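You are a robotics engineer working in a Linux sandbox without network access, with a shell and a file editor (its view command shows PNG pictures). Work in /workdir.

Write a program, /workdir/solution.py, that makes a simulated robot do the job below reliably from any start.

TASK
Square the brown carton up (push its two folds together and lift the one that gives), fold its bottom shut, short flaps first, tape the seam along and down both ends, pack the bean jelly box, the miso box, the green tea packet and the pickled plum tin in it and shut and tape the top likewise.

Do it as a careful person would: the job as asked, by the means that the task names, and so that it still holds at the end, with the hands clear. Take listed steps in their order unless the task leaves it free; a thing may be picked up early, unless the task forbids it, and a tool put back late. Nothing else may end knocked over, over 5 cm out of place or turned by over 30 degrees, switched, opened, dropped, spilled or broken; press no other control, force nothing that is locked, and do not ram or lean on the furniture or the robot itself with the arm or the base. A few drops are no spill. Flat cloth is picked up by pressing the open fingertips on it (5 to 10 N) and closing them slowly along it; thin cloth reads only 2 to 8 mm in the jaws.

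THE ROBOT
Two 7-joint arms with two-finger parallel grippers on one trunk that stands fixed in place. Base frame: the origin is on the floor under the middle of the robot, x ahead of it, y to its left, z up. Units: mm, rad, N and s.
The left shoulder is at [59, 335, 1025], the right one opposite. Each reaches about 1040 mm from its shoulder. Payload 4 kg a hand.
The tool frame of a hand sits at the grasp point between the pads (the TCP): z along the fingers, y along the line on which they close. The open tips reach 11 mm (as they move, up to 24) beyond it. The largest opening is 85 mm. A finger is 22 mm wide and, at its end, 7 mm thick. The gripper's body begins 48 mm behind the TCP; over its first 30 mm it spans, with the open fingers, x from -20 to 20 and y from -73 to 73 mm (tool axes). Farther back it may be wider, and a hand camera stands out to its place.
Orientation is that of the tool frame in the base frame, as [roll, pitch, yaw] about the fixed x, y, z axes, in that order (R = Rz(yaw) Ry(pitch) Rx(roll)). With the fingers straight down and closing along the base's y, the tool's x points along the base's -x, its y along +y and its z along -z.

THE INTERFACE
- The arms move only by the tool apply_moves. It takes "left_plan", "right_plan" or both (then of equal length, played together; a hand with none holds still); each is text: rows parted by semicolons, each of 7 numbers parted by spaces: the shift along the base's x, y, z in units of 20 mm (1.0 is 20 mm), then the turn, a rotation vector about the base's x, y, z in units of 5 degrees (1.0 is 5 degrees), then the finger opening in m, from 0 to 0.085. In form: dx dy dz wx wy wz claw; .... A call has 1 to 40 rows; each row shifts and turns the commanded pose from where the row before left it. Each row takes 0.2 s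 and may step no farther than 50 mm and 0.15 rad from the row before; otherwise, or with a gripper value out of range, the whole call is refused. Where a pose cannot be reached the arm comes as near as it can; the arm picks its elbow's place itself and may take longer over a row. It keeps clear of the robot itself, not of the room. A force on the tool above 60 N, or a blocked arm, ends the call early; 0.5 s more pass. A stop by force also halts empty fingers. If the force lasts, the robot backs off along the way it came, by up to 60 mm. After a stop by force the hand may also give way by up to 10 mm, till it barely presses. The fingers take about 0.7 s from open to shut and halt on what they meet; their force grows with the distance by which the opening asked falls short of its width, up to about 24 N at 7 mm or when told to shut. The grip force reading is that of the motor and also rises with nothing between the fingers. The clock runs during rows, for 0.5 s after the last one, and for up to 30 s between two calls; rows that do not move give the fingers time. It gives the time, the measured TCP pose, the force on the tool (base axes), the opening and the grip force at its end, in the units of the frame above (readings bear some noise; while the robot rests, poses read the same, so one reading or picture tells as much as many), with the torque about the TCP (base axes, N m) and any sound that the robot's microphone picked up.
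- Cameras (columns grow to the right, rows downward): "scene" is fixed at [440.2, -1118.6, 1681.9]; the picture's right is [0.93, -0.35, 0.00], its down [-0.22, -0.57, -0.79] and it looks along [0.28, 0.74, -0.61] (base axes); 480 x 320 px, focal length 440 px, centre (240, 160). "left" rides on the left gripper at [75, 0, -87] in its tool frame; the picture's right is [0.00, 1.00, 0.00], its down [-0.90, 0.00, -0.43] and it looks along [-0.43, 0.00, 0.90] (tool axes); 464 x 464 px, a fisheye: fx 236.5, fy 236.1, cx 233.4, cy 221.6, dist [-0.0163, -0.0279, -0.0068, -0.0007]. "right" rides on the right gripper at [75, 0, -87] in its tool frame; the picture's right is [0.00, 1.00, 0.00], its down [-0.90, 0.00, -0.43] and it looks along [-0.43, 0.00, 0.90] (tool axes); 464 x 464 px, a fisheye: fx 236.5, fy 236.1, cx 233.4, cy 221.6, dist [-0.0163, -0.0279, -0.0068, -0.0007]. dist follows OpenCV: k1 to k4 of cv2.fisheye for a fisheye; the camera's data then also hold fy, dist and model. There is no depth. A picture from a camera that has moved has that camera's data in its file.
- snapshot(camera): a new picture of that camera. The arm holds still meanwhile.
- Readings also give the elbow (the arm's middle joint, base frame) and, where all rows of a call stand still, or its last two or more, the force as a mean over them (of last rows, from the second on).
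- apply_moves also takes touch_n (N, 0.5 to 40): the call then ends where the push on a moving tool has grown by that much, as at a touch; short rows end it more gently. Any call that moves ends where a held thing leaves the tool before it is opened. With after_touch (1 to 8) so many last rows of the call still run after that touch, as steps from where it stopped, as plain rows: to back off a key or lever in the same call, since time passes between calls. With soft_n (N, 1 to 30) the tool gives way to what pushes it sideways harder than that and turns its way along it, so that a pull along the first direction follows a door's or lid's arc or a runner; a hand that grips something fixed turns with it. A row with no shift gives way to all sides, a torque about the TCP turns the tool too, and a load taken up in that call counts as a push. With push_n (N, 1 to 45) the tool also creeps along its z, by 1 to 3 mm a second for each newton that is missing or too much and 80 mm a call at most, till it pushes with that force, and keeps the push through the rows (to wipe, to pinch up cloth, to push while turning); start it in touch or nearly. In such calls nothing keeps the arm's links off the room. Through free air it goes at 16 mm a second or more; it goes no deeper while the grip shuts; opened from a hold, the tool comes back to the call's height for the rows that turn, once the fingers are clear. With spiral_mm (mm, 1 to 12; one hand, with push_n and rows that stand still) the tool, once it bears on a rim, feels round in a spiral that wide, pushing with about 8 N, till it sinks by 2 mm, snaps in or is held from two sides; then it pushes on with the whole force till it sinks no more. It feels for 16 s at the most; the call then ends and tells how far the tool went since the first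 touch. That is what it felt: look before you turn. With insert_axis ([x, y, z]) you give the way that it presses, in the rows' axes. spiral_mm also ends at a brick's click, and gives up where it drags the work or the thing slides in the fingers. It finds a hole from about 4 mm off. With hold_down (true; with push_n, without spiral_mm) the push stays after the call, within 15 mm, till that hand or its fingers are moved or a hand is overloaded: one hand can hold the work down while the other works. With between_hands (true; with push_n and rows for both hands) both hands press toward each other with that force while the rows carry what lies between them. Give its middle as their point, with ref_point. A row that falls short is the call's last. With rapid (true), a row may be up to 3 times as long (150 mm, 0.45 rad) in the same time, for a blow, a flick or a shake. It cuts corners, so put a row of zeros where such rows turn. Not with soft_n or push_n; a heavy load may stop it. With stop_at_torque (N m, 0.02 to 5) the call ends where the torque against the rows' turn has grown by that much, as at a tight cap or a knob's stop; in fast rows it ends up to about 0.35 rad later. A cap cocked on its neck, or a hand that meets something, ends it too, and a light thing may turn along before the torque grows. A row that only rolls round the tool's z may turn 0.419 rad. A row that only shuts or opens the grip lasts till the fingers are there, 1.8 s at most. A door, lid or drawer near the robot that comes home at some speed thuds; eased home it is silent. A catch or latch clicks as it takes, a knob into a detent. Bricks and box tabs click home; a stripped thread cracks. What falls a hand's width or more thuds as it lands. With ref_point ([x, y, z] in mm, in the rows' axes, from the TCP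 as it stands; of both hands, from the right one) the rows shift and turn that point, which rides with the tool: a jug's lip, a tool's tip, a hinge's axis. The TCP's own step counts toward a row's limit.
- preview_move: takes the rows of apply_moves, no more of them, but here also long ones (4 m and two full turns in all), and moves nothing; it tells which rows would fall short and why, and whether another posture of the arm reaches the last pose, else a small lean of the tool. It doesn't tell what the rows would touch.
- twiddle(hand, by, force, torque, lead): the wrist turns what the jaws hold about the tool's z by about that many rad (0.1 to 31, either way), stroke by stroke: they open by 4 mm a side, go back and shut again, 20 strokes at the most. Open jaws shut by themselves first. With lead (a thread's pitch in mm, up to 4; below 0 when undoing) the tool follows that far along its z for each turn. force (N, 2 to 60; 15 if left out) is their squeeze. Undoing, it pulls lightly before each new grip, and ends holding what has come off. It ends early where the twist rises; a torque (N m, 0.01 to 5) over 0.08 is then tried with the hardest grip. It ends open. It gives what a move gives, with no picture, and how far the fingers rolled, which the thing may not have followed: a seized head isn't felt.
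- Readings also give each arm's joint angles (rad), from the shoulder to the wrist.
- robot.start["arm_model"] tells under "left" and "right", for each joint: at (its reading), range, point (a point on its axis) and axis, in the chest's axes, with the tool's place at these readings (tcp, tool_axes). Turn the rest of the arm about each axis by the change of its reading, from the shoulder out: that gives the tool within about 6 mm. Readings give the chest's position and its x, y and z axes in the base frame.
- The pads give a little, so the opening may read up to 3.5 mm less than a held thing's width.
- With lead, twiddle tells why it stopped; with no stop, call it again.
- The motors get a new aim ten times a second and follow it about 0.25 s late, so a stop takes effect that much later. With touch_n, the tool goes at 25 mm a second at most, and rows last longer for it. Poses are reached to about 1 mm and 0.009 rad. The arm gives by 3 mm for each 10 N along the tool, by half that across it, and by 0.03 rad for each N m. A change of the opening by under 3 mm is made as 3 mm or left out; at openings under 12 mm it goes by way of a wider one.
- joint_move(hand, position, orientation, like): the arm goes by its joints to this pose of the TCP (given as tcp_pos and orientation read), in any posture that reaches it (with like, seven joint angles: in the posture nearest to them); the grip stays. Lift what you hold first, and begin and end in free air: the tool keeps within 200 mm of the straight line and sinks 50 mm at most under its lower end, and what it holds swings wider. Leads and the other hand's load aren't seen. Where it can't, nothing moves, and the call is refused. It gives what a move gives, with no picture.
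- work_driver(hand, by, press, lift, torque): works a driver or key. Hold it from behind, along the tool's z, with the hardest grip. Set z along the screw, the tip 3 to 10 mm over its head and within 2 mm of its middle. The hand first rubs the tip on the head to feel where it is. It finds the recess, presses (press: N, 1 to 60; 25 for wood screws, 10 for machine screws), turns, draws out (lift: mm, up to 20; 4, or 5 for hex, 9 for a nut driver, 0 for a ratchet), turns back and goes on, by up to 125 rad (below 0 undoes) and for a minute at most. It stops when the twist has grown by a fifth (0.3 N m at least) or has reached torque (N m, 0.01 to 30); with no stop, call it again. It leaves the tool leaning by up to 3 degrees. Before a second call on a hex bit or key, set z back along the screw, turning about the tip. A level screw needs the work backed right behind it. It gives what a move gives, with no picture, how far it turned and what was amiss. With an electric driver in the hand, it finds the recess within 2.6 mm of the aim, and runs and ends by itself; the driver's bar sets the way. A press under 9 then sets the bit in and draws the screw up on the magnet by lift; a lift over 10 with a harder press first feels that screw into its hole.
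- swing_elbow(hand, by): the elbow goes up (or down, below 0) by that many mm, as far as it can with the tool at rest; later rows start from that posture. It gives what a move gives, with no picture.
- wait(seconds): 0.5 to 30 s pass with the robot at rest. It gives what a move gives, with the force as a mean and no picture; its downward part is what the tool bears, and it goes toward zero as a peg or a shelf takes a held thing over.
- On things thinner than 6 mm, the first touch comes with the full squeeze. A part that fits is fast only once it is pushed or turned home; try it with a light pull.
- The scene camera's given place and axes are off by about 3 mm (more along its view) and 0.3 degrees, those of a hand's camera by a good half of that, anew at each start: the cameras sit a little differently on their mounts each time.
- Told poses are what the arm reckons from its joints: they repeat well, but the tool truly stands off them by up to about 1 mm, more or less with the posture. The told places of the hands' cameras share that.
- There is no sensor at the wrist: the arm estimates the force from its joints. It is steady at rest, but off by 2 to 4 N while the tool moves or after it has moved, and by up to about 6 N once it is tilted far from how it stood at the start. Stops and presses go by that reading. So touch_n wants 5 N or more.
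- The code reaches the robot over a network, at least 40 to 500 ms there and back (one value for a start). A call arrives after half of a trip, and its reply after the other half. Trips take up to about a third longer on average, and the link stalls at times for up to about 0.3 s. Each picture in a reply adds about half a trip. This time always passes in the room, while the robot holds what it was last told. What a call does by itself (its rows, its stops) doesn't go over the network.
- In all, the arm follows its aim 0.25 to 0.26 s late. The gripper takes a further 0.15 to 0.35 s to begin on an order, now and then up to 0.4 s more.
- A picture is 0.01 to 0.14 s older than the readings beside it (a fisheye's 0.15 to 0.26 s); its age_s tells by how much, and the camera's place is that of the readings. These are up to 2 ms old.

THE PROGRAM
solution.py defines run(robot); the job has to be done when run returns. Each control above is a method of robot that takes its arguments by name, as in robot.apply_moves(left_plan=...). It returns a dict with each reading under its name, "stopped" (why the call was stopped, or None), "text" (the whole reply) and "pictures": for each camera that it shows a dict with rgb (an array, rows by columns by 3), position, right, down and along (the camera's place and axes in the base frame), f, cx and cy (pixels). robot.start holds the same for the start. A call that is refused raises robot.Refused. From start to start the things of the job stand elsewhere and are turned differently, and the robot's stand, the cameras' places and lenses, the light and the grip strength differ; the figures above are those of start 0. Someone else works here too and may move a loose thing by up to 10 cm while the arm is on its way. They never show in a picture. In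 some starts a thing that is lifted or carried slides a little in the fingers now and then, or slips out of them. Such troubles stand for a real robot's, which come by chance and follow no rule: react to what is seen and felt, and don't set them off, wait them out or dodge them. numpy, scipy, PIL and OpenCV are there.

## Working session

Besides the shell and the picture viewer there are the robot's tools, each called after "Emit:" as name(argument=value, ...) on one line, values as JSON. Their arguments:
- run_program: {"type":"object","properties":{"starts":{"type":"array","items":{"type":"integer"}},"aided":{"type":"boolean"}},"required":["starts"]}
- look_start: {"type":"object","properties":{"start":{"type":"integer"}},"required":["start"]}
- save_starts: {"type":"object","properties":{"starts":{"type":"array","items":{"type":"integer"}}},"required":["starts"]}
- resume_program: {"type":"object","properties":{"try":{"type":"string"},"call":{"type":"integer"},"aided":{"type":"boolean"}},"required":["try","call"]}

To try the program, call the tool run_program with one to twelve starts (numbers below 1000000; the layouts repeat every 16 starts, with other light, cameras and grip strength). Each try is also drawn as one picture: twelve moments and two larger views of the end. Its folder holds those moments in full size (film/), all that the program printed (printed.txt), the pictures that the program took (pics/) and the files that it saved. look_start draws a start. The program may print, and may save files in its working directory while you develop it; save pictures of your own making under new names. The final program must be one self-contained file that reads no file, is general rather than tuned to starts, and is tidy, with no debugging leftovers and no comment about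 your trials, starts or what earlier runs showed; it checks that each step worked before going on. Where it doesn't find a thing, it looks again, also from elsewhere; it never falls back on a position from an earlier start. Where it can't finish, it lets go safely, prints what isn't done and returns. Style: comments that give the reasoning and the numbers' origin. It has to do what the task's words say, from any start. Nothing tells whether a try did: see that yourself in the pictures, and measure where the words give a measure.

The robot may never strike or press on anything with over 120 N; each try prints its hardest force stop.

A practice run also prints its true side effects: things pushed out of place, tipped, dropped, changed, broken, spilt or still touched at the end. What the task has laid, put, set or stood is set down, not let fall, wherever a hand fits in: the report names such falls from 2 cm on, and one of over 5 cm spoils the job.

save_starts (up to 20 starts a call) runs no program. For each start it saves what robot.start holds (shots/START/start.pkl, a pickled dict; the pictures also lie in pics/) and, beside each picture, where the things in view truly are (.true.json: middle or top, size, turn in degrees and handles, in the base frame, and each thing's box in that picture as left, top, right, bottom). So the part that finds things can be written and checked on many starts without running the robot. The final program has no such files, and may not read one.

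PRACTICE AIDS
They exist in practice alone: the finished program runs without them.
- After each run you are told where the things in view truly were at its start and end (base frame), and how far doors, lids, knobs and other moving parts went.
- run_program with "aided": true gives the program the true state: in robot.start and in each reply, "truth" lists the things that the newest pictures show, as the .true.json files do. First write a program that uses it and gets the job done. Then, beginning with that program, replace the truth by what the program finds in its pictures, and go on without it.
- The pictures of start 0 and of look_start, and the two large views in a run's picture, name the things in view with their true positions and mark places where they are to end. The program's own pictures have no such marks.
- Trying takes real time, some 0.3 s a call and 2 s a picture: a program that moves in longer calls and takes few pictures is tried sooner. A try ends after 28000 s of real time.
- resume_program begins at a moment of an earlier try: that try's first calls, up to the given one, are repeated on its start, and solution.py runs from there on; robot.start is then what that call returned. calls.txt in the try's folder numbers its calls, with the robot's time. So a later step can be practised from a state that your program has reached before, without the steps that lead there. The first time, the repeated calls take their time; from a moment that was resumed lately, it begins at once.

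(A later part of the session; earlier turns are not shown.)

```bash
cd /workdir && cat src/70_plans.py
```

```text
# ---------------------------------------------------------------------------------------
# The ways of doing each step. around(carton) gives all the blocks with the carton like that.
# ---------------------------------------------------------------------------------------

CAMERA = np.array([75.0, 0.0, -87.0])


def plan_look(plan, bot, hand, target, solids, gap, near=(380, 480), azimuth=None, lean=(20, 55)):
    """A pose from which the hand's camera sees a point, by default from the hand's own side.

    The fingers hide the lower half of the picture, so they, not the lens, point at the target.
    """
    if azimuth is None:
        home = bearing(bot.arms[hand].shoulder - target)
        azimuth = sorted((home, home - SIDE[hand] * 70))
    tool, away = aim(plan.some(*azimuth), plan.some(*lean), plan.some(-180, 180)), plan.some(*near)
    plan.add("look", solids, **{hand: Pose(target - tool[..., 2] * col(away) - tool @ CAMERA, tool, gap)})


def plan_slide(plan, hand, carton, goal, around):
    """Two open tips push the flat carton's far edge till it lies at goal."""
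    gap = 80
    along, _, far = carton.axes.T
    tool = turn(along, plan.some(-5, 30)) @ frame(-Z, along * col(plan.any(-1, 1)))
    edge = level(carton.centre + far * (HIGH / 2 + FLAP), 0)
    pose = touch(edge, tool, gap, -far)
    pose = pose + Z * col(TABLE + 1.5 + touch(0 * Z, tool, gap, -Z).place[:, 2] - pose.place[:, 2])
    end = pose.carried(goal.axes @ carton.axes.T, carton.centre, goal.centre)
    plan.add("start", around(carton), **{hand: pose + far * 15 + Z * 110})
    plan.add("down", around(carton), **{hand: pose + far * 15})
    plan.add("push", around(carton), **{hand: pose})
    plan.add("push", around(goal), **{hand: end})
    plan.add("leave", around(goal), **{hand: end + far * 12})
    plan.add("leave", around(goal), **{hand: end + far * 12 + Z * 130})


def plan_squaring(plan, carton, slide, around):
    """The left hand backs the left fold, the right hand pushes the right fold and lifts it.

    Flat, the right fold's hinge lies 5.4 mm above the left one's, and this is the push's only
    lever: so the left tips bear as low as they can, and a right tip's edge just above that hinge.
    The creases spring back by 45 degrees, so the carton is taken past square to its limit of 135.
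    Meanwhile it slides to the right by slide mm, as it then leans out over the left fold.
    """
    gap = 36
    along, _, far = carton.axes.T
    rising = lambda skew: Z * sind(skew) - along * cosd(skew)
    floor = lambda skew: carton.wall(0)[0] - along * np.interp(skew, (25, 75), (0, slide))

    def state(skew):
        return carton.but(skew=skew, centre=floor(skew) + rising(skew) * WIDE / 2)

    tilt = {h: plan.some(-58, 58) for h in HANDS}
    spot = {h: far * col(plan.some(-32, 32)) for h in HANDS}
    left = turn(along, tilt["left"]) @ frame(-Z, along) @ turn(Z, plan.any(0, 90, 180, 270))
    finger, later = plan.any(-1, 1), plan.some(20, 45)
    right = turn(along, tilt["right"]) @ frame(-Z, -along * col(finger))
    plan.cost = {h: np.abs(tilt[h]) / 250 + norm(spot[h]) / 300 for h in HANDS}

    def stop(skew, press=0):
        tool = turn(far, -(7 + (later - 7) * np.interp(skew, (40, 60), (0, 1)))) @ left
        pose = touch(floor(skew) + along * LONG / 2 + spot["left"], tool, 0, -along)
        rise = TABLE + (0.3 if skew < 30 else 2) + touch(0 * Z, tool, 0, -Z).place[:, 2] - pose.place[:, 2]
        face = (CARD - rise * cosd(skew)) / sind(skew) if skew > 50 else 0
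        return (pose + Z * col(rise) + along * col(face)).pressing(-along * press)

    def lift(skew, press=0):
        # From 45 degrees on, the outer finger slips down the wall till the inner one bears on the top.
        tool = turn(far, np.interp(skew, (40, 45, 90, 135), (15, 45, 45, 22.5))) @ right
        point = floor(skew) - along * LONG / 2 + spot["right"]
        if skew <= 40:
            point, into = point + rising(skew) * WIDE + Z * 1.2, along
        else:
            into = along * sind(skew) + Z * cosd(skew)
            point = point + rising(skew) * (WIDE - np.interp(skew, (45, 90, 135), (10, 22.3, 18.2))) - into * CARD
        way = along if skew < 80 else -rising(skew)
        return touch(point, tool, gap, into, finger).pressing(way * press)

    flat = around(carton)
    plan.add("start", flat, left=stop(2) + along * 10 + Z * 110, right=lift(2) - along * 10 + Z * 110)
    plan.add("down", flat, left=stop(2) + along * 10 + Z * 8, right=lift(2) - along * 10 + Z * 8)
    plan.add("low", flat, left=stop(2) + along * 10, right=lift(2) - along * 10)
    plan.add("squeeze", flat, left=stop(2, 14), right=lift(2, 14))
    for stage, steps in (("crack", ((4, 14), (6, 14), (9, 14), (12, 14), (16, 13), (20, 12), (25, 10))),
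                         ("raise", ((32, 8), (40, 6), (45, 3), (52, 2), (60, 2), (68, 2), (76, 2)))):
        for skew, press in steps:
            plan.add(stage, around(state(skew)), left=stop(skew, press), right=lift(skew, press))
    for skew, press in ((84, 3), (91, 6), (97, 8)):
        plan.add("raise", around(state(skew)), left=stop(skew), right=lift(skew, press))
    # Pressed down by its corner, the carton stays put without the left hand.
    away = stop(97).back(60) + along * 25 + Z * 30
    plan.add("let go", around(state(97)), left=away)
    plan.add("let go", around(state(97)), left=away + Z * 130)
    for skew, press in ((105, 6), (115, 6), (125, 6), (135, 6)):
        plan.add("beyond", around(state(skew)), right=lift(skew, press))
    plan.add("beyond", around(state(135)), right=lift(135).pressing(-rising(135) * 6 + rising(225) * 8))
    for skew in (135, 125, 115, 105, 95, 88):
        plan.add("back", around(state(skew)), right=lift(skew, 4))
    plan.result = state(90)
    plan.add("leave", around(plan.result), right=lift(88).back(45))
    plan.add("leave", around(plan.result), right=lift(88).back(90) + Z * 50)


def plan_quarter_turn(plan, carton, axis, sense, driver, yaw, spot, around):
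    """Both hands take the carton by two opposite walls and turn it by 90 degrees about axis.

    axis points to the left hand's wall. The driver's two open tips turn the carton; the other
    hand is just a pivot with one corner of its shut tips, so it may come from wherever it can.
    The carton is also turned about the upright by yaw, and set down at spot.
    """
    gap = 60
    half = (LONG if abs(axis @ carton.axes[:, 0]) > 0.7 else WIDE) / 2 + CARD
    spin = lambda t: turn(Z, yaw * t) @ turn(axis, 90 * sense * t)
    plan.result = carton.turned(spin(1), spot).resting()
    states = [carton.turned(spin(t), carton.centre + (plan.result.centre - carton.centre) * t).resting()
              for t in np.linspace(0, 1, 10)]
    states = [state.but(centre=state.centre + Z * 28) for state in states]

    out, slant, begin = axis * SIDE[driver], plan.some(30, 62), plan.some(-85, -5)
    radial = apply(turn(axis, sense * begin), Z)
    tool = frame(-out * col(cosd(slant)) - radial * col(sind(slant)), np.cross(out, radial) * col(plan.any(-1, 1)))
    drive = touch(carton.centre + out * half, tool, gap, -out)
    off, follow = plan.some(-65, 65), plan.some(0, 1)
    pivot_tool = aim(bearing(-out) + off + yaw * (1 - follow) / 2, plan.some(30, 80), plan.some(-180, 180))
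    plan.cost = {driver: np.abs(slant - 45) / 200, OTHER[driver]: np.abs(off) / 400}

    def hands(state, t, press=0, clear=0, lift=0):
        now = turn(Z, yaw * t) @ out
        pivot = touch(state.centre - now * half, turn(Z, yaw * t * follow) @ pivot_tool, 0, now)
        return {driver: (drive.carried(spin(t), carton.centre, state.centre) + now * clear + Z * lift).pressing(-now * press),
                OTHER[driver]: (pivot - now * clear + Z * lift).pressing(now * press)}

    plan.add("start", around(carton), **hands(carton, 0, clear=70, lift=70))
    plan.add("near", around(carton), **hands(carton, 0, clear=22))
    plan.add("take", around(carton), **hands(carton, 0, press=7))
    for state, t in zip(states, np.linspace(0, 1, 10)):
        plan.add("turn", around(state), **hands(state, t, press=7))
    plan.add("set", around(plan.result), **{h: p.pressing(p.press - Z * 3) for h, p in hands(plan.result, 1, 7).items()})
    plan.add("set", around(plan.result), **hands(plan.result, 1, clear=12))
    plan.add("leave", around(plan.result), **hands(plan.result, 1, clear=70, lift=90))


def plan_drag(plan, hand, carton, goal, wall, around):
    """One hand pinches the upright flap of a wall and draws the standing carton to goal."""
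    gap = 30
    crease, _, out = carton.flap(wall)
    edge, lean = np.cross(Z, out), plan.some(-50, 50)
    shift = plan.some(-0.5, 0.5) * carton.wall(wall)[2]
    tool = turn(out, lean) @ frame(-Z, out * col(plan.any(-1, 1)))
    pose = Pose(crease + Z * (FLAP - 14) + out * CARD / 2 + edge * col(shift), tool, gap)
    plan.cost = {hand: np.abs(lean) / 250 + np.abs(shift) / 400}
    plan.add("start", around(carton), **{hand: pose.back(50) + Z * 45})
    plan.add("near", around(carton), **{hand: pose})
    yaw = wrap(bearing(goal.axes[:, 0]) - bearing(carton.axes[:, 0]))
    for t in np.linspace(0, 1, 7):
        state = carton.turned(turn(Z, yaw * t), carton.centre + (goal.centre - carton.centre) * t)
        now = pose.carried(turn(Z, yaw * t), carton.centre, state.centre)
        plan.add("drag", around(state), **{hand: now.pressing(Z * 3)})
    plan.add("set", around(goal), **{hand: now})
    plan.add("leave", around(goal), **{hand: now.back(50) + Z * 65})
    plan.result = goal


def spanning(carton, hand, off, lean, press):
    """Open fingers rest on one shut short flap each, off mm and leaning lean degrees to the hand's own side."""
    along, own = carton.axes[:, 0], carton.axes[:, 1] * SIDE[hand]
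    tool = turn(np.cross(Z, own), lean) @ frame(-Z, -along * SIDE[hand])     # the camera on the upper side
    point = carton.on_flap(1, (LONG - 85) / 2 - TIP_THICK, own * col(off))[0]
    return touch(point - along * col(dot(point - carton.centre, along)), tool, 85, -Z).pressing(-Z * press)


def backing(carton, hand, lean, press):
    """The same with the tips against the inside of the opposite long wall."""
    return spanning(carton, hand, TIP_WIDTH * cosd(lean) + 2 - WIDE / 2, lean, press)


def plan_short_flaps(plan, carton, holder, wall, dip, around):
    """The holder folds one short flap, the helper the other; then the holder's open fingers span both.

    A fresh crease takes more force than the carton's friction gives, so each push is backed: first by
    the helper, then by the holder's outer finger, hooked over the wall while its inner one holds the flap.
    Let go, a flap springs back nearly half way and would jam the long flaps. Shut, the two
    flaps' tips are 68 mm apart, so the open fingers (85 mm) rest on one each.
    """
    helper, other_wall = OTHER[holder], (wall + 2) % 4
    across, out = carton.axes[:, 1], carton.axes[:, 0] * (2 - wall)
    mine, theirs = plan.some(-30, 30), plan.some(-45, 45)
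    sideways, pitch, finger = plan.some(-15, 24), plan.some(-22, 15), SIDE[helper] * (2 - wall)
    upright = turn(np.cross(Z, across), sideways * SIDE[holder]) @ frame(-Z, out * finger)
    helper_tool = aim(bearing(-out) + plan.some(-65, 65), plan.some(25, 75), plan.some(-180, 180))
    radius, grasp, lean = plan.some(26, 55), 52.0, plan.some(30, 40)
    hook, slack = grasp + CARD + 3, 6.0     # the carton slides by the hook's 3 mm of play, and the arm gives as much
    plan.cost = {holder: np.maximum(-pitch, 0) / 200 + np.abs(sideways) / 300 + (40 - lean) / 40,
                 helper: (55 - radius) / 200}

    def state(first, second, moved=0.0):
        return carton.but(skew=90, centre=carton.centre + out * moved).folded(wall, first).folded(other_wall, second)

    def tilted(angle):
        return turn(np.cross(Z, out), angle) @ upright

    def fold(angle):
        # With shut fingers: an open one curls in when its back is pushed.
        point, into = state(angle, 0).on_flap(wall, grasp + np.interp(angle, (65, 92), (0, TIP_THICK)), across * col(mine))
        return touch(point, tilted(np.interp(angle, (30, 92), (1, 0)) * (pitch + 8) - 8), 0, into).pressing(-Z * angle / 30)

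    def hold(side, gap, tilt, angle=92, press=3):
        """The inner finger (side -1) stays where it has folded, or the outer one (+1) at its end of the span."""
        middle = grasp + TIP_THICK / 2 if side < 0 else LONG / 2 - slack - (85 + TIP_THICK) / 2
        point = state(angle, 0).on_flap(wall, middle, across * col(mine))[0]
        return touch(point, tilted(tilt), gap, -Z, side * finger).pressing(-Z * press)

    def push(carton, radius, shift):
        point, into = carton.on_flap(other_wall, radius, across * col(shift))
        return touch(point, helper_tool, 0, into).pressing(-Z * carton.flaps[1, other_wall] / 30)

    # A soft carton stands up to 8 degrees askew and would wedge the flap: backed off the line of the push,
    # toward its sharp corner, it is pressed square.
    brace = push(state(0, 0), 14, np.clip(mine - (2 - wall) * np.clip(7 * (carton.skew - 90), -45, 45), -62, 62))
    plan.add("start", around(carton), **{holder: fold(0) + out * 20 + Z * 42, helper: brace - out * 40 + Z * 60})
    plan.add("near", around(carton), **{holder: fold(0) + out * 12, helper: brace - out * 22})
    for angle in (0, 12, 25, 38, 51, 64, 77, 92):
        plan.add("first", around(state(max(angle, 10), 0)), **{holder: fold(angle), helper: brace})
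    hooked, hooking = around(state(104, 0)), hold(-1, hook, 0, 104)
    # The finger that travels is tilted clear of the card, which it would else drag along.
    for gap in (20, 40, hook):
        plan.add("hook", hooked, **{holder: hold(-1, gap, -8)})
    plan.add("hook", hooked, **{holder: hooking})
    plan.add("shift", hooked, **{helper: brace - out * 10})
    plan.add("shift", hooked, **{helper: push(state(104, 0), 56, theirs) - out * 10})
    for angle in (0, 12, 25, 38, 51, 64, 77, 88, 98):
        # Toward the end the helper slides to the flap's root, which leaves room for the holder's finger.
        now, at = state(104, angle, slack), radius + (56 - radius) * np.interp(angle, (25, 88), (1, 0))
        plan.add("second", around(now), **{helper: push(now, at, theirs), holder: (hooking + out * 3).pressing(-(out + Z) * 3)})
    both = around(state(92, 98, slack))
    for side, gap, tilt in ((-1, hook, -8), (-1, 40, -8), (-1, 20, -8), (-1, 0, -8), (1, 0, 3), (1, 28, 5), (1, 56, 5), (1, 85, 5)):
        plan.add("span", both, **{holder: hold(side, gap, tilt)})
    held = state(96, 96, slack)
    plan.add("span", around(held), **{holder: hold(1, 85, 0, 96, 3)})
    last = push(state(92, 92, slack), radius, theirs).pressing(0 * Z)
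    plan.add("leave", around(held), **{helper: last - out * 8 + Z * 6})
    plan.add("leave", around(held), **{helper: last.back(30) - out * 45 + Z * 15})
    plan.add("leave", around(held), **{helper: last.back(60) - out * 60 + Z * 50})
    plan.add("cross", around(held), **{holder: backing(held, holder, lean, 2)})
    # Bent farther than before, the flaps push back with 9 N, which steadies the carton while a long flap is folded.
    plan.result = state(dip, dip, slack)
    plan.add("cross", around(plan.result), **{holder: backing(plan.result, holder, lean, 6)})


SET = 0.55      # let go, a crease keeps this share of the farthest angle that it was folded to
HOLD = 15.0     # aimed this far below the top, a hand presses with about 20 N; the four flaps push back with 14


def plan_long_flap(plan, hand, carton, around, lean=None, later=None):
    """A hand folds the long flap on its side and presses it down.

    For the first long flap, the other hand spans the short ones, with that lean, and backs the wall
    from inside: a fresh long flap (0.62 N m) would shove the carton away. From 40 degrees on, the
    push goes down into the table more than sideways, and the other hand makes way.
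    The left hand will then spread its fingers aslant over the seam to hold both flaps, near the
    end where the tape arrives last: so it keeps their line level and 35 degrees or more off the seam.
    later is the other arm's balls by then, if it has no part in this plan.
    """
    wall, other = 1 + SIDE[hand], OTHER[hand]
    along, across, _ = carton.axes.T
    out = across * SIDE[hand]
    if hand == "left":
        off, finger = plan.some(35, 62), plan.any(-1, 1)
        tool, shift = aim(bearing(out) + off, plan.some(28, 70), 90 - 90 * finger), plan.some(-32, -10)
    else:
        off = plan.some(-62, 62)
        tool, shift = aim(bearing(out) + off, plan.some(25, 70), plan.some(-180, 180)), plan.some(-25, 60)
    plan.cost = {hand: np.abs(off) / 400}

    def push(angle):
        # Near the edge the push is lightest, and sliding down from there it presses the carton on the table.
        point, into = carton.folded(wall, angle).on_flap(wall, np.interp(angle, (30, 70), (69, 54)), along * col(shift))
        return touch(point, tool, 0, into)

    first, holder = 0, {other: backing(carton, other, lean, 6)} if lean else {}
    plan.add("start", around(carton), **{hand: push(0) + out * 45 + Z * 35}, **holder)
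    plan.add("near", around(carton), **{hand: push(0) + out * 15})
    if lean:
        plan.busy, first = (other,), lean * SET
        for angle in (0, lean / 3, lean * 2 / 3, lean):
            plan.add("bend", around(carton.folded(wall, min(angle, lean - 10))), **{hand: push(angle).pressing(-out * angle / 5)})
        plan.add("bend", around(carton.folded(wall, first)), **{hand: push(first)})
        aside, upright = plan.some(16, 26), plan.some(0, 20)
        plan.add("make way", around(carton.folded(wall, first)), **{other: backing(carton, other, lean, -3)})
        plan.add("make way", around(carton.folded(wall, first)), **{other: spanning(carton, other, aside + 11, upright, -3)})
        plan.add("make way", around(carton.folded(wall, first)), **{other: spanning(carton, other, aside + 11, upright, 7)})
    for angle in np.linspace(first, 90, 7):
        plan.result = carton.folded(wall, angle)
        plan.add("fold", around(plan.result), **{hand: push(angle).pressing(-Z * np.interp(angle, (45, 90), (0, 4)))})
    plan.add("press", around(plan.result), **{hand: push(90).pressing(-Z * HOLD)})
    if lean:
        gone = spanning(carton, other, aside + 11, upright, 0)
        plan.add("withdraw", around(plan.result), **{other: gone.back(110)})
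        plan.add("withdraw", around(plan.result), **{other: gone.back(110) - out * 70})
    shut, plan.other[len(plan.stages)] = around(carton.folded([0, 2], 90)), later
    if hand == "left":
        # The finger that is farther from the seam stays where it is, the other one goes over.
        point = push(90).place + apply(tool, vec(0, -finger * TIP_THICK / 2, tip_reach(0)))
        spread = lambda gap: Pose(point - apply(tool, vec(0, -finger * (gap + TIP_THICK) / 2, tip_reach(gap))), tool, gap)
        for gap in (0, 15, 30, 45, 62):
            plan.add("spread", shut, left=spread(gap))
        plan.add("hold", shut, left=spread(62).pressing(-Z * HOLD))
    else:
        plan.add("wait", shut, right=push(90))
        plan.add("leave", shut, right=push(90) + Z * 20)
        plan.add("leave", shut, right=push(90).back(110) + Z * 70)


def gun_grip(slant):
    """The tool's place and axes in the gun's frame, the fingers slant degrees off the handle.

    The pads resist only 0.28 N m about their closing line, so they hold the handle near the roll.
    """
    return np.array([-48.0, HANDLE_Y, 0.0]), frame(vec(cosd(slant), 0, -sind(slant)), -Y)


def plan_gun(plan, gun, grip, solids, gap=50):
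    """Down to the gun as it lies and up with it; or, backward, putting it down."""
    pose = Pose(gun.centre + gun.axes @ grip[0], gun.axes @ grip[1], gap)
    plan.add("start", solids, right=pose.back(30) + Z * 150)
    plan.add("near", solids, right=pose.back(30) + Z * 15)
    plan.add("on", solids, right=pose)
    plan.add("up", solids, right=pose + Z * 25)
    plan.add("up", solids, right=pose + Z * 170)


TAB = 48.0      # how far the tape runs down each end


def plan_tape(plan, carton, grip, holding, solids):
    """The roller goes up the far end, along the seam and down the near end, where the blade cuts.

    The handle leans toward the way of travel. On the near end it must lean by 45 degrees or more
    to keep roll and blade off the card; set upright again, the blade swings through the tape.
    The left hand, holding, keeps both flaps down till 80 mm of tape do so; then it makes way
    and presses beside the seam, which keeps the carton from sliding.
    """
    plan.busy, plan.result = ("left",), grip
    far, end = carton.axes[:, 0], LONG / 2 + CARD
    top = carton.centre + Z * (HIGH / 2 + CARD)
    first, middle, last = plan.some(-25, 2), plan.some(0, 30), plan.some(49, 56)
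    plan.cost = {"right": np.abs(first + 12) / 200}

    point, into = carton.on_flap(2, plan.some(14, 24), far * col(plan.some(-45, 45)))
    brace = touch(point, turn(Z, plan.some(-40, 8)) @ holding.tool, 0, into)

    def add(stage, point, normal, lean, press=0.0, off=0.0, **left):
        nose = -Z * col(cosd(lean)) + far * col(sind(lean))
        side = far * col(cosd(lean)) + Z * col(sind(lean))
        axes = np.stack([nose, side, np.cross(nose, side)], -1)
        out = Z * cosd(normal) + far * sind(normal)
        place = top + point + out * (ROLLER_RADIUS + off) + axes @ (grip[0] - ROLLER)
        plan.add(stage, solids, right=Pose(place, axes @ grip[1], 0, -out * press), **left)

    add("start", far * end + Z * 40, 90, first, off=45, left=holding.pressing(-Z * HOLD))
    add("near", far * end - Z * TAB, 90, first, off=22)
    add("stick", far * end - Z * TAB, 90, first, 12)
    add("on", far * end - Z * 8, 90, first, 12)
    # Round an edge the push eases off: else the roller hangs on it, and the gun is prised out of line.
    for normal, press in ((75, 8), (45, 2), (15, 5)):
        add("on", far * end, normal, first, press)
    add("on", far * (end - 8), 0, first, 8)
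    for t in (0.25, 0.5, 0.75, 1):
        add("on", far * (end - 85 * t), 0, first + (middle - first) * t, 8)
    plan.add("make way", solids, left=holding + Z * 16)
    plan.add("make way", solids, left=brace + Z * 16)
    plan.add("brace", solids, left=brace.pressing(-Z * HOLD))
    for t in np.linspace(0, 1, 7):
        add("along", far * (end - 85 - 110 * t), 0, middle + (last - middle) * t, 8)
    add("along", -far * end, 0, last, 7)
    for normal, press in ((-25, 3), (-60, 0), (-85, 3)):
        add("off", -far * end, normal, last, press)
    add("off", -far * end - Z * 14, -90, last, 10)
    add("off", -far * end - Z * TAB, -90, last, 10)
    add("cut", -far * end - Z * TAB, -90, last, off=5)
    add("cut", -far * end - Z * (TAB + 38), -90, last, off=6)
    add("leave", -far * end - Z * (TAB + 30), -90, last - 6, off=30)
    add("leave", -far * end + Z * 20, -90, last - 22, off=55)
    plan.add("let go", solids, left=brace + Z * 25)
    plan.add("let go", solids, left=brace.back(70) + Z * 70)


# Two stacks, one in each half of the carton: the hand fits in only along the carton's middle line.
# Both stay under the short flaps (88 mm above the floor), and the lower one leaves room for a flap to dip.
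PACKING = (("miso box", 1), ("green tea packet", -1), ("bean jelly box", 1), ("pickled plum tin", -1))


def plan_pack(plan, hand, name, thing, carton, foot, solids_at_tray, solids):
    """A hand takes a thing by its long sides and stands it in the carton with the middle of its foot at foot."""
    size = np.array(GOODS[name], float)
    along, across, _ = carton.axes.T
    gap = size[1] + 18
    lean = plan.some(0, 32) * plan.any(0, 1, 1)
    # In the thing's frame: the hand leans along its length, the camera on the upper side.
    tool = aim(180, lean)
    tips = vec(plan.some(-10, 10) * ("tin" not in name), 0, size[2] / 2 - min(22, size[2] - 11))
    local = Pose(tips - tool[..., 2] * tip_reach(size[1]), tool, gap)
    yaw = bearing(thing.axes[:, 0]) + (plan.some(-180, 180) if "tin" in name else plan.any(0, 180))
    take = local.carried(turn(Z, yaw), 0 * Z, thing.centre)
    final = bearing(along) + plan.any(0, 180) + plan.some(-6, 6)
    centre = foot + Z * size[2] / 2
    put = local.carried(turn(Z, final), 0 * Z, centre)
    plan.cost = {hand: lean / 200 + np.abs(tips[:, 0]) / 100 + np.abs(wrap(final - bearing(along), 180)) / 60}

    over = carton.centre[2] + HIGH / 2 + FLAP + size[2] / 2 + 22
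    start, end = level(thing.centre, over), level(centre, over)
    swing = wrap(final - yaw) + 360 * plan.any(0, 0, 0, -1, 1)
    swing = np.where(np.abs(swing) > 250, wrap(swing), swing)
    tilt = turn(np.cross(Z, heading(plan.some(0, 360))), plan.some(0, 16))  # aloft it may tilt, for reach
    plan.add("start", solids_at_tray, **{hand: take + Z * 110})
    plan.add("near", solids_at_tray, **{hand: take})
    plan.add("lift", solids_at_tray, **{hand: take + Z * 45})
    for t in np.linspace(0, 1, 5):
        aloft = local.carried(tilt @ turn(Z, yaw + swing * t), 0 * Z, start + (end - start) * t)
        plan.add("carry", solids, **{hand: aloft.opened(size[1])})
    plan.add("in", solids, **{hand: put.opened(size[1]) + Z * (over - centre[2] - 55)})
    plan.add("in", solids, **{hand: put.opened(size[1]) + Z * 12})
    plan.add("down", solids, **{hand: put.opened(size[1] + 9)})
    plan.add("leave", solids, **{hand: put.opened(size[1] + 9) + Z * (over - centre[2] - 55)})
    plan.add("leave", solids, **{hand: aloft.opened(size[1] + 9)})
    plan.result = goods(name, centre, bearing(along))
```

```bash
cd /workdir && cat src/80_job.py; cat dev/mock.py dev/build.py
```

```text
# ---------------------------------------------------------------------------------------
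# The job
# ---------------------------------------------------------------------------------------

class Job:
    def __init__(self, robot):
        self.bot = Bot(robot)
        self.room = self.carton = self.gun = self.tray = self.spot = self.seam = None
        self.goods, self.packed = {}, {}

    def around(self, carton=None, without=()):
        """Everything that can be bumped into. Things that are to stay untouched count 4 mm larger."""
        things = {"gun": self.gun, "tray": self.tray, **self.goods}
        carton = carton or self.carton
        inside = [thing.turned(carton.axes, carton.centre + carton.axes @ thing.centre).solids() for thing in self.packed.values()]
        return np.vstack([self.room.table, self.room.rest, carton.solids(), *inside]
                         + [thing.solids(4) for name, thing in things.items() if name not in without])

    def prepare(self, what, plans, moved, without=()):
        """Plans a step and goes to its start; there it looks again, as things may have been moved meanwhile."""
        for _ in range(4):
            plan = best_plan(self.bot, what, plans())
            self.bot.begin(plan, self.around(without=without))
            if not moved():
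                return plan
        raise Trouble("things kept moving before I could %s" % what)

    def stand_back(self, hand, without=()):
        """Takes a hand out of the other one's way, to where it sees the carton."""
        solids = self.around(without=without)
        look = (plan_look, self.bot, hand, self.carton.centre, solids, self.bot.told[hand].gap)
        self.bot.begin(best_plan(self.bot, "stand back", [look]), solids)

    def choose_spot(self):
        """Where the standing carton is worked on, and which way its seam runs.

        It has to stand on the table, clear of tray and gun, within both arms' reach; and the right
        wrist's straight way of 510 mm while taping has to stay in the ring that the wrist can reach.
        """
        room, arms = self.room, self.bot.arms
        depth, left, seam = (a.ravel() for a in np.meshgrid(np.arange(80, 260, 10), np.arange(-1300, -200, 10), np.arange(-60, 21, 3)))
        centre = room.corner + room.deep * col(depth) + room.leftward * col(left)
        far, across = heading(seam), heading(seam + 90)
        outline = centre[:, None] + np.stack([far * a * LONG / 2 + across * b * WIDE / 2
                                              for a in (-1, 0, 1) for b in (-1, 0, 1)], 1)
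        wrist = [centre + far * a - across * 268 + Z * z - arms["right"].shoulder
                 for a, z in ((200, 450), (-200, 480), (-360, 290))]
        span = {h: norm(level(centre - arms[h].shoulder)) for h in HANDS}
        scores = np.array([(room.depth(outline).min(1) + 20) / 15, (distance(outline, self.tray.solids()).min(1) - 15) / 35,
                           (distance(outline + Z * 30, self.gun.solids()).min(1) - 30) / 50,
                           (REACH[1] - norm(wrist[0])) / 40, (np.minimum(norm(wrist[1]), norm(wrist[2])) - REACH[0]) / 42])
        merit = np.minimum(scores.min(0), 1) - np.maximum(span["left"], span["right"] - 80) / 300 - np.abs(seam + 30) / 300
        self.spot, self.seam = centre[merit.argmax()], float(seam[merit.argmax()])

    def bring_within_reach(self):
        """Where both hands can't get at the flat carton's folds, it is slid toward the table's edge."""
        far = self.carton.axes[:, 2]
        for shift, yaw in ((0, 0), (50, 0), (90, 0), (90, 12), (90, -12), (130, 0), (130, 12), (130, -12)):
            goal = self.carton.turned(turn(Z, yaw), self.carton.centre - far * shift)
            if shift and self.room.depth(goal.centre) < 70:
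                continue
            try:
                best_plan(self.bot, "square the carton", self.squarings(goal), PASSABLE + 0.2)
            except Trouble:
                continue
            if shift:
                hand = min(HANDS, key=lambda h: norm(self.bot.arms[h].shoulder - self.carton.centre))
                self.stand_back(OTHER[hand])
                plan = self.prepare("slide the carton", lambda: [(plan_slide, hand, self.carton, goal, self.around)], self.see_carton)
                self.bot.play(plan, "down")
                self.bot.play(plan, "push", step=8)
                self.bot.play(plan, "leave")
                self.carton = goal
                self.see_carton()
            return
        raise Trouble("both hands can't get at the carton's folds")

    def squarings(self, carton):
        # Leaning over at 135 degrees, the left wall must pass above the tray and what is on it.
        fold = carton.wall(0)[0] + carton.axes[:, 0] * LONG / 2
        free = distance(fold + carton.axes[:, 2] * col(np.linspace(-127, 127, 9)), self.tray.solids()).min()
        return ((plan_squaring, carton, slide, self.around) for slide in np.clip(np.array([75, 120, 45]) - free, 0, 110))

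    def check_squeeze(self, leftward, least):
        """Whether something between the hands holds them apart, by least mm more than they were told."""
        bot = self.bot
        return sum(SIDE[h] * (bot.place(h) - bot.told[h].place) @ leftward for h in HANDS) > least

    def check_there(self, hands, slack):
        """Whether nothing keeps these hands more than slack mm from where they were told to be."""
        return all(norm(self.bot.place(h) - self.bot.told[h].place) < slack for h in hands)

    def square(self):
        bot = self.bot
        for higher in (0, 1.5, -1.5):
            plan = self.prepare("square the carton", lambda: self.squarings(self.carton), self.see_carton)
            bot.play(plan, "down")
            bot.play(plan, "low", step=4)
            # Heights count to a millimetre here, so the arms' own small misses are made up for.
            shift = {h: Z * (bot.told[h].place[2] - bot.place(h)[2]) for h in HANDS}
            shift["right"] = shift["right"] + Z * higher
            bot.play(plan, "squeeze", shift=shift, step=3)
            bot.play(plan, "crack", shift=shift, step=3)
            if self.check_squeeze(self.carton.axes[:, 0], 6):
                break
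            bot.go({h: way[::-1] for h, way in plan.poses("start", "down", "low", "squeeze", "crack").items()}, step=8)
        else:
            raise Trouble("the carton's fold did not give")
        bot.play(plan, "raise", step=7, angle=0.06)
        bot.play(plan, "let go", step=25)
        bot.play(plan, "beyond", step=8)
        bot.call("wait", seconds=15)    # card creeps: the creases take their set only after some seconds
        bot.play(plan, "back", step=8)
        bot.play(plan, "leave")
        self.carton = plan.result
        self.see_carton()
        if abs(self.carton.skew - 90) > 14:
            raise Trouble("the carton did not stay square")

    def quarter_turn(self, index, end=None):
        """Turns the carton about one of its axes (by index), so that its end (+1 or -1), if given, comes up."""
        def plans():
            carton = self.carton
            axis = carton.axes[:, index] * np.sign(carton.axes[:, index] @ heading(self.room.yaw / 2 + 90))
            senses = [s for s in (1, -1) if end is None or (turn(axis, 90 * s) @ carton.axes[:, 2])[2] * end > 0]
            drivers = sorted(HANDS, key=lambda h: norm(self.bot.arms[h].shoulder - carton.centre))
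            wanted = wrap(self.seam + 90 * index - bearing(axis), 180)
            for yaw, spot in ((np.clip(wanted, -25, 25), self.spot), (0, carton.centre)):
                for driver, sense in itertools.product(drivers, senses):
                    yield (plan_quarter_turn, carton, axis, sense, driver, yaw, spot, self.around)

        plan = self.prepare("turn the carton", plans, self.see_carton)
        self.bot.play(plan, "near")
        self.bot.play(plan, "take", step=5)
        self.bot.play(plan, "turn", step=12, angle=0.07)
        self.bot.play(plan, "set", step=5)
        self.bot.play(plan, "leave")
        self.carton = plan.result
        self.see_carton()

    def put_in_place(self):
        """Draws the standing carton to the spot, its seam the right way."""
        def plans():
            for yaw in sorted((self.seam, self.seam + 180), key=lambda a: abs(wrap(a - bearing(self.carton.axes[:, 0])))):
                spin = turn(Z, yaw - bearing(self.carton.axes[:, 0]))
                goal = self.carton.turned(spin, level(self.spot, self.carton.centre[2]))
                for wall in sorted(range(4), key=lambda i: norm(self.carton.wall(i)[0] - self.bot.arms[hand].shoulder) + 100 * (i % 2)):
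                    yield (plan_drag, hand, self.carton, goal, wall, self.around)

        for _ in range(3):
            self.carton = self.carton.facing(self.seam)
            if norm(level(self.carton.centre - self.spot)) < 14 and abs(bearing(self.carton.axes[:, 0]) - self.seam) < 5:
                return
            hand = min(HANDS, key=lambda h: norm(self.bot.arms[h].shoulder - self.spot))
            self.stand_back(OTHER[hand])
            plan = self.prepare("move the carton", plans, self.see_carton)
            self.bot.play(plan, "near", step=12)
            self.bot.grip(**{hand: 0})
            self.bot.play(plan, "drag", "set", gap=0, step=12, angle=0.07)
            self.bot.grip(**{hand: 30})
            self.bot.play(plan, "leave")
            self.carton = plan.result
            self.see_carton()
        raise Trouble("the carton would not go to its place")

    def shut(self):
        """Folds the upper flaps, short ones first, and leaves the left hand holding them."""
        bot = self.bot
        holders = sorted(HANDS, key=lambda h: norm(bot.arms[h].shoulder - self.carton.centre))
        dip = 100 if self.packed else 107
        plan = self.prepare("fold the short flaps", lambda: ((plan_short_flaps, self.carton, holder, wall, dip, self.around)
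                                                            for holder in holders for wall in (1, 3)), self.see_carton)
        holder = max(HANDS, key=lambda h: plan.ways[h][-1].gap)
        bot.play(plan, "near")
        bot.play(plan, "first", step=7)
        bot.play(plan, "hook", step=5)
        bot.play(plan, "shift", step=12)
        bot.play(plan, "second", step=7)
        if not self.check_there(HANDS, 9):
            raise Trouble("the short flaps jammed")
        bot.play(plan, "span", step=5)
        bot.play(plan, "leave", step=12)
        bot.play(plan, "cross", step=6, angle=0.06)
        self.carton = plan.result
        helper, lean = OTHER[holder], np.degrees(np.arccos(-bot.told[holder].tool[2, 2]))
        first = self.prepare("fold a long flap", lambda: [(plan_long_flap, helper, self.carton, self.around, lean)], self.see_carton)
        bot.play(first, "near", step=10)
        bot.play(first, "bend", step=7)
        bot.play(first, "make way", step=6, angle=0.06)
        bot.play(first, "fold", "press", step=7)
        bot.play(first, "withdraw")
        self.carton = first.result
        later = bot.arms["left"].balls(first.joints["left"][-1], 62) if helper == "left" else bot.balls("right")
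        second = self.prepare("fold a long flap", lambda: [(plan_long_flap, holder, self.carton, self.around, None, later)], self.see_carton)
        bot.play(second, "near")
        bot.play(second, "fold", "press", step=7)
        folds = {helper: first, holder: second}
        bot.play(folds["left"], "spread", "hold", only="left", step=5)
        bot.play(folds["right"], "leave", only="right")
        self.holding = folds["left"].poses("spread")["left"][-1]
        self.carton = self.carton.folded([0, 1, 2, 3], 90)

    def take_gun(self):
        bot = self.bot
        grips = [gun_grip(slant) for slant in (60, 50, 70)]

        def tapings():
            for grip in grips:
                self.hold_gun(grip)
                yield plan_tape, self.carton, grip, self.holding, self.around(without=["gun"])

        grip = best_plan(bot, "tape the seam", tapings()).result
        self.hold_gun(None)
        plan = self.prepare("take the tape gun", lambda: [(plan_gun, self.gun, grip, self.around())], self.see_gun)
        bot.play(plan, "near")
        bot.play(plan, "on", step=8)
        bot.grip(right=0)
        self.hold_gun(grip)
        bot.carrying.add("right")
        bot.play(plan, "up", gap=0, step=10)
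        self.see_grip()

    def hold_gun(self, grip):
        """Notes how the right hand holds the gun (the tool's place and axes in the gun's frame), or that it doesn't."""
        self.grip = grip
        self.bot.arms["right"].load = (np.zeros((0, 5)) if grip is None
                                       else np.hstack([(GUN_BALLS[:, :3] - grip[0]) @ grip[1], GUN_BALLS[:, 3:]]))

    def tape(self):
        bot, solids = self.bot, self.around(without=["gun"])
        plan = self.prepare("tape the seam", lambda: [(plan_tape, self.carton, self.grip, self.holding, solids)],
                            self.see_grip, ["gun"])
        bot.play(plan, "near")
        bot.play(plan, "stick", "on", step=6, angle=0.05)
        bot.play(plan, "make way", step=12)
        bot.play(plan, "brace", step=6)
        bot.play(plan, "along", "off", step=7, angle=0.05)
        bot.play(plan, "cut", step=4, angle=0.05)
        bot.play(plan, "leave", step=10)
        bot.play(plan, "let go")

    def put_gun_back(self):
        bot = self.bot
        self.see_grip()
        self.stand_back("left", ["gun"])
        grip, solids = self.grip, self.around(without=["gun"])
        self.hold_gun(None)
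        plan = best_plan(bot, "put the tape gun back", [(plan_gun, self.gun, grip, solids, 0)])
        self.hold_gun(grip)
        bot.begin(plan, solids)
        lying = plan.poses("on")["right"][0]
        bot.go({"right": [lying + Z * 15]})
        bot.go({"right": [lying + Z * -2]}, step=3)
        bot.carrying.clear()
        self.hold_gun(None)
        bot.grip(right=50)
        bot.go({"right": [p.opened(50) for p in plan.poses("start", "near")["right"][::-1]]})

    def pack(self, name, half):
        bot = self.bot
        hands = sorted(HANDS, key=lambda h: norm(bot.arms[h].shoulder - self.goods[name].centre))

        def plans():
            carton = self.carton
            below = [t.centre[2] + GOODS[n][2] / 2 for n, t in self.packed.items() if t.centre[0] * half > 0]
            foot = carton.centre + carton.axes[:, 0] * half * 46 + Z * max(below, default=SUNK - HIGH / 2)
            yield (plan_pack, hands[0], name, self.goods[name], carton, foot, self.around(without=["tray"]), self.around(without=[name]))

        hand = hands[0]
        self.stand_back(OTHER[hand])
        plan = self.prepare("pack the " + name, plans, lambda: self.see_goods(name) | self.see_carton())
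        bot.play(plan, "near", step=12)
        bot.grip(**{hand: 0})
        bot.carrying.add(hand)
        bot.play(plan, "lift", "carry", gap=0, step=18)
        bot.play(plan, "in", gap=0, step=10)
        bot.play(plan, "down", gap=0, step=3)
        bot.carrying.clear()
        bot.grip(**{hand: GOODS[name][1] + 9})
        bot.play(plan, "leave", step=15)
        del self.goods[name]
        self.packed[name] = plan.result.turned(self.carton.axes.T, (plan.result.centre - self.carton.centre) @ self.carton.axes)

    def steps(self):
        seal = lambda end: [("shut the " + end, self.shut), ("take the tape gun", self.take_gun),
                            ("tape the " + end, self.tape), ("put the tape gun back", self.put_gun_back)]
        return ([("find the things", self.survey), ("choose where to work", self.choose_spot),
                 ("bring the carton within reach", self.bring_within_reach), ("square the carton", self.square),
                 ("stand the carton bottom up", lambda: self.quarter_turn(0, -1)), ("put it in place", self.put_in_place)]
                + seal("bottom")
                + [("turn the carton on its end", lambda: self.quarter_turn(1)),
                   ("turn the carton upright", lambda: self.quarter_turn(1, -1)), ("put it in place", self.put_in_place)]
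                + [("pack the " + name, lambda name=name, half=half: self.pack(name, half)) for name, half in PACKING]
                + [("put it in place", self.put_in_place)] + seal("top"))
import sys,json,pickle,glob,re,time,os; sys.path.insert(0,'/workdir/dev'); os.environ['OMP_NUM_THREADS']=os.environ['OPENBLAS_NUM_THREADS']='1'
import numpy as np, build
from scipy.spatial.transform import Rotation as Rot
def make(i,last=99,noise=0,seed=0):
    G={}; exec(compile(build.dev(last,verbose=False,mock=True),'sol','exec'),G); st=pickle.load(open(f'/workdir/shots/{i}/start.pkl','rb')); rng=np.random.default_rng(seed)
    class R:
        class Refused(Exception): pass
        def __init__(s):
            s.start=st; s.arm={h:G['Arm'](st,h) for h in G['HANDS']}; s.q={h:np.array(st[h+'_joint angles']) for h in s.arm}; s.g={h:85 for h in s.arm}; s.t=0
            s.cmd={h:(np.array(st[h+'_tcp_pos']),Rot.from_euler('xyz',st[h+'_orientation']).as_matrix()) for h in s.arm}
        def out(s):
            o=dict(text='',stopped=None,clock=s.t)
            for h in s.arm: o.update({h+'_tcp_pos':s.cmd[h][0],h+'_orientation':Rot.from_matrix(s.cmd[h][1]).as_euler('xyz'),h+'_finger_gap':s.g[h],h+'_force':[0,0,0],h+'_joint angles':s.q[h],h+'_finger_force':0})
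            return o
        def apply_moves(s,**k):
            for h in s.arm:
                if h+'_plan' in k:
                    rows=np.array([[float(x) for x in r.split()] for r in k[h+'_plan'].split(';')])
                    for r in rows:
                        s.cmd[h]=(s.cmd[h][0]+r[:3]*20,Rot.from_rotvec(np.radians(r[3:6]*5)).as_matrix()@s.cmd[h][1]); s.g[h]=r[6]*1000
                        s.q[h]=s.arm[h].track(s.q[h][None],*s.cmd[h],2)[0][0]
            s.t+=len(rows)*.2+.8; return s.out()
        def wait(s,seconds): s.t+=seconds; return s.out()
        def joint_move(s,hand,position,orientation,like):
            s.q[hand]=np.array(like); s.cmd[hand]=(np.array(position),Rot.from_euler('xyz',orientation).as_matrix()); s.t+=3.3; return s.out()
    J=G['Job']; L=json.load(open(f'/workdir/dev/layouts/{i}.json')); T=L['T']
    def survey(s):
        s.room=G['Room'](np.array(L['room'][0]),L['room'][1]); tt=G['true_thing']
        s.gun=tt('gun',T['red tape gun']); s.tray=tt('tray',T['green tray']); s.goods={n:tt(n,T[n]) for n in G['GOODS']}
        s.carton=G['truth_carton'](T,None); s.carton.flaps=np.nan_to_num(s.carton.flaps)
    J.survey=survey
    for n in dir(J):
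        if n.startswith('see_'): setattr(J,n,lambda s,*a,**k:False)
        if n.startswith('check_'): setattr(J,n,lambda s,*a,**k:True)
    return G,R()
def one(a):
    i,last=a; G,r=make(i,last); t=time.time(); G['run'](r); open(f'/workdir/tmp/mock{i}.txt','w').write('\n'.join(G['LOG'])+'\n'); L=G['LOG']
    sc=[];k=None
    for l in L:
        if l.startswith('=='): k=l.split()[1]
        if l.startswith(' plan'):
            v=float(re.search(r'=(\d\.\d\d)',l).group(1))
            if v<.65: sc.append('%s:%s=%.2f'%(k,l.split()[1],v))
    f=max([n for n,l in enumerate(L) if 'PLAN FAIL' in l],default=None)
    return '%2d %s %s | %s (%.0fs)'%(i,next((l.strip() for l in L if 'spot' in l),''),' '.join(sc),L[-1][:700],time.time()-t)+(''.join('\n     '+l[:250] for l in L[f:-1]) if f and 'no way' in L[-1] or "get at" in L[-1] else '')
if __name__=='__main__':
    from multiprocessing import Pool
    ids=[int(x) for x in sys.argv[1].split(',')] if sys.argv[1]!='all' else range(16); last=int(sys.argv[2]) if len(sys.argv)>2 else 99
    for s in Pool(2).imap(one,[(i,last) for i in ids]): print(s,flush=True)
import sys,glob,base64,argparse,pickle,py_compile
def source(): return ''.join(open(f).read() for f in sorted(glob.glob('/workdir/src/*.py')))
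def dev(last=99,truth=True,resume='',film=(),verbose=True,mock=False,extra=''):
    return source()+'\nLAST=%d; TRUTH=%r; RESUME=%r; FILM=%r; VERBOSE=%r; MOCK=%r; LOG=[]\n'%(last,truth,resume,tuple(film),verbose,mock)+open('/workdir/dev/overlay.py').read()+extra
if __name__=='__main__':
    a=argparse.ArgumentParser(); a.add_argument('--final',action='store_true'); a.add_argument('--last',type=int,default=99); a.add_argument('--see',action='store_true'); a.add_argument('--resume',nargs=2); a.add_argument('--film',default=''); a.add_argument('--extra'); a=a.parse_args()
    r=''
    if a.resume:
        d=glob.glob('/workdir/runs/%03d_*'%int(a.resume[0]))[0]; raw=open(d+'/state%02d.pkl'%int(a.resume[1]),'rb').read(); r=base64.b64encode(raw).decode(); print(d.split('/')[-1],'call',pickle.loads(raw)[1]['_n'])
    open('/workdir/solution.py','w').write(source() if a.final else dev(a.last,not a.see,r,a.film.split(','),extra=open(a.extra).read() if a.extra else ''))
    py_compile.compile('/workdir/solution.py',doraise=True)
```

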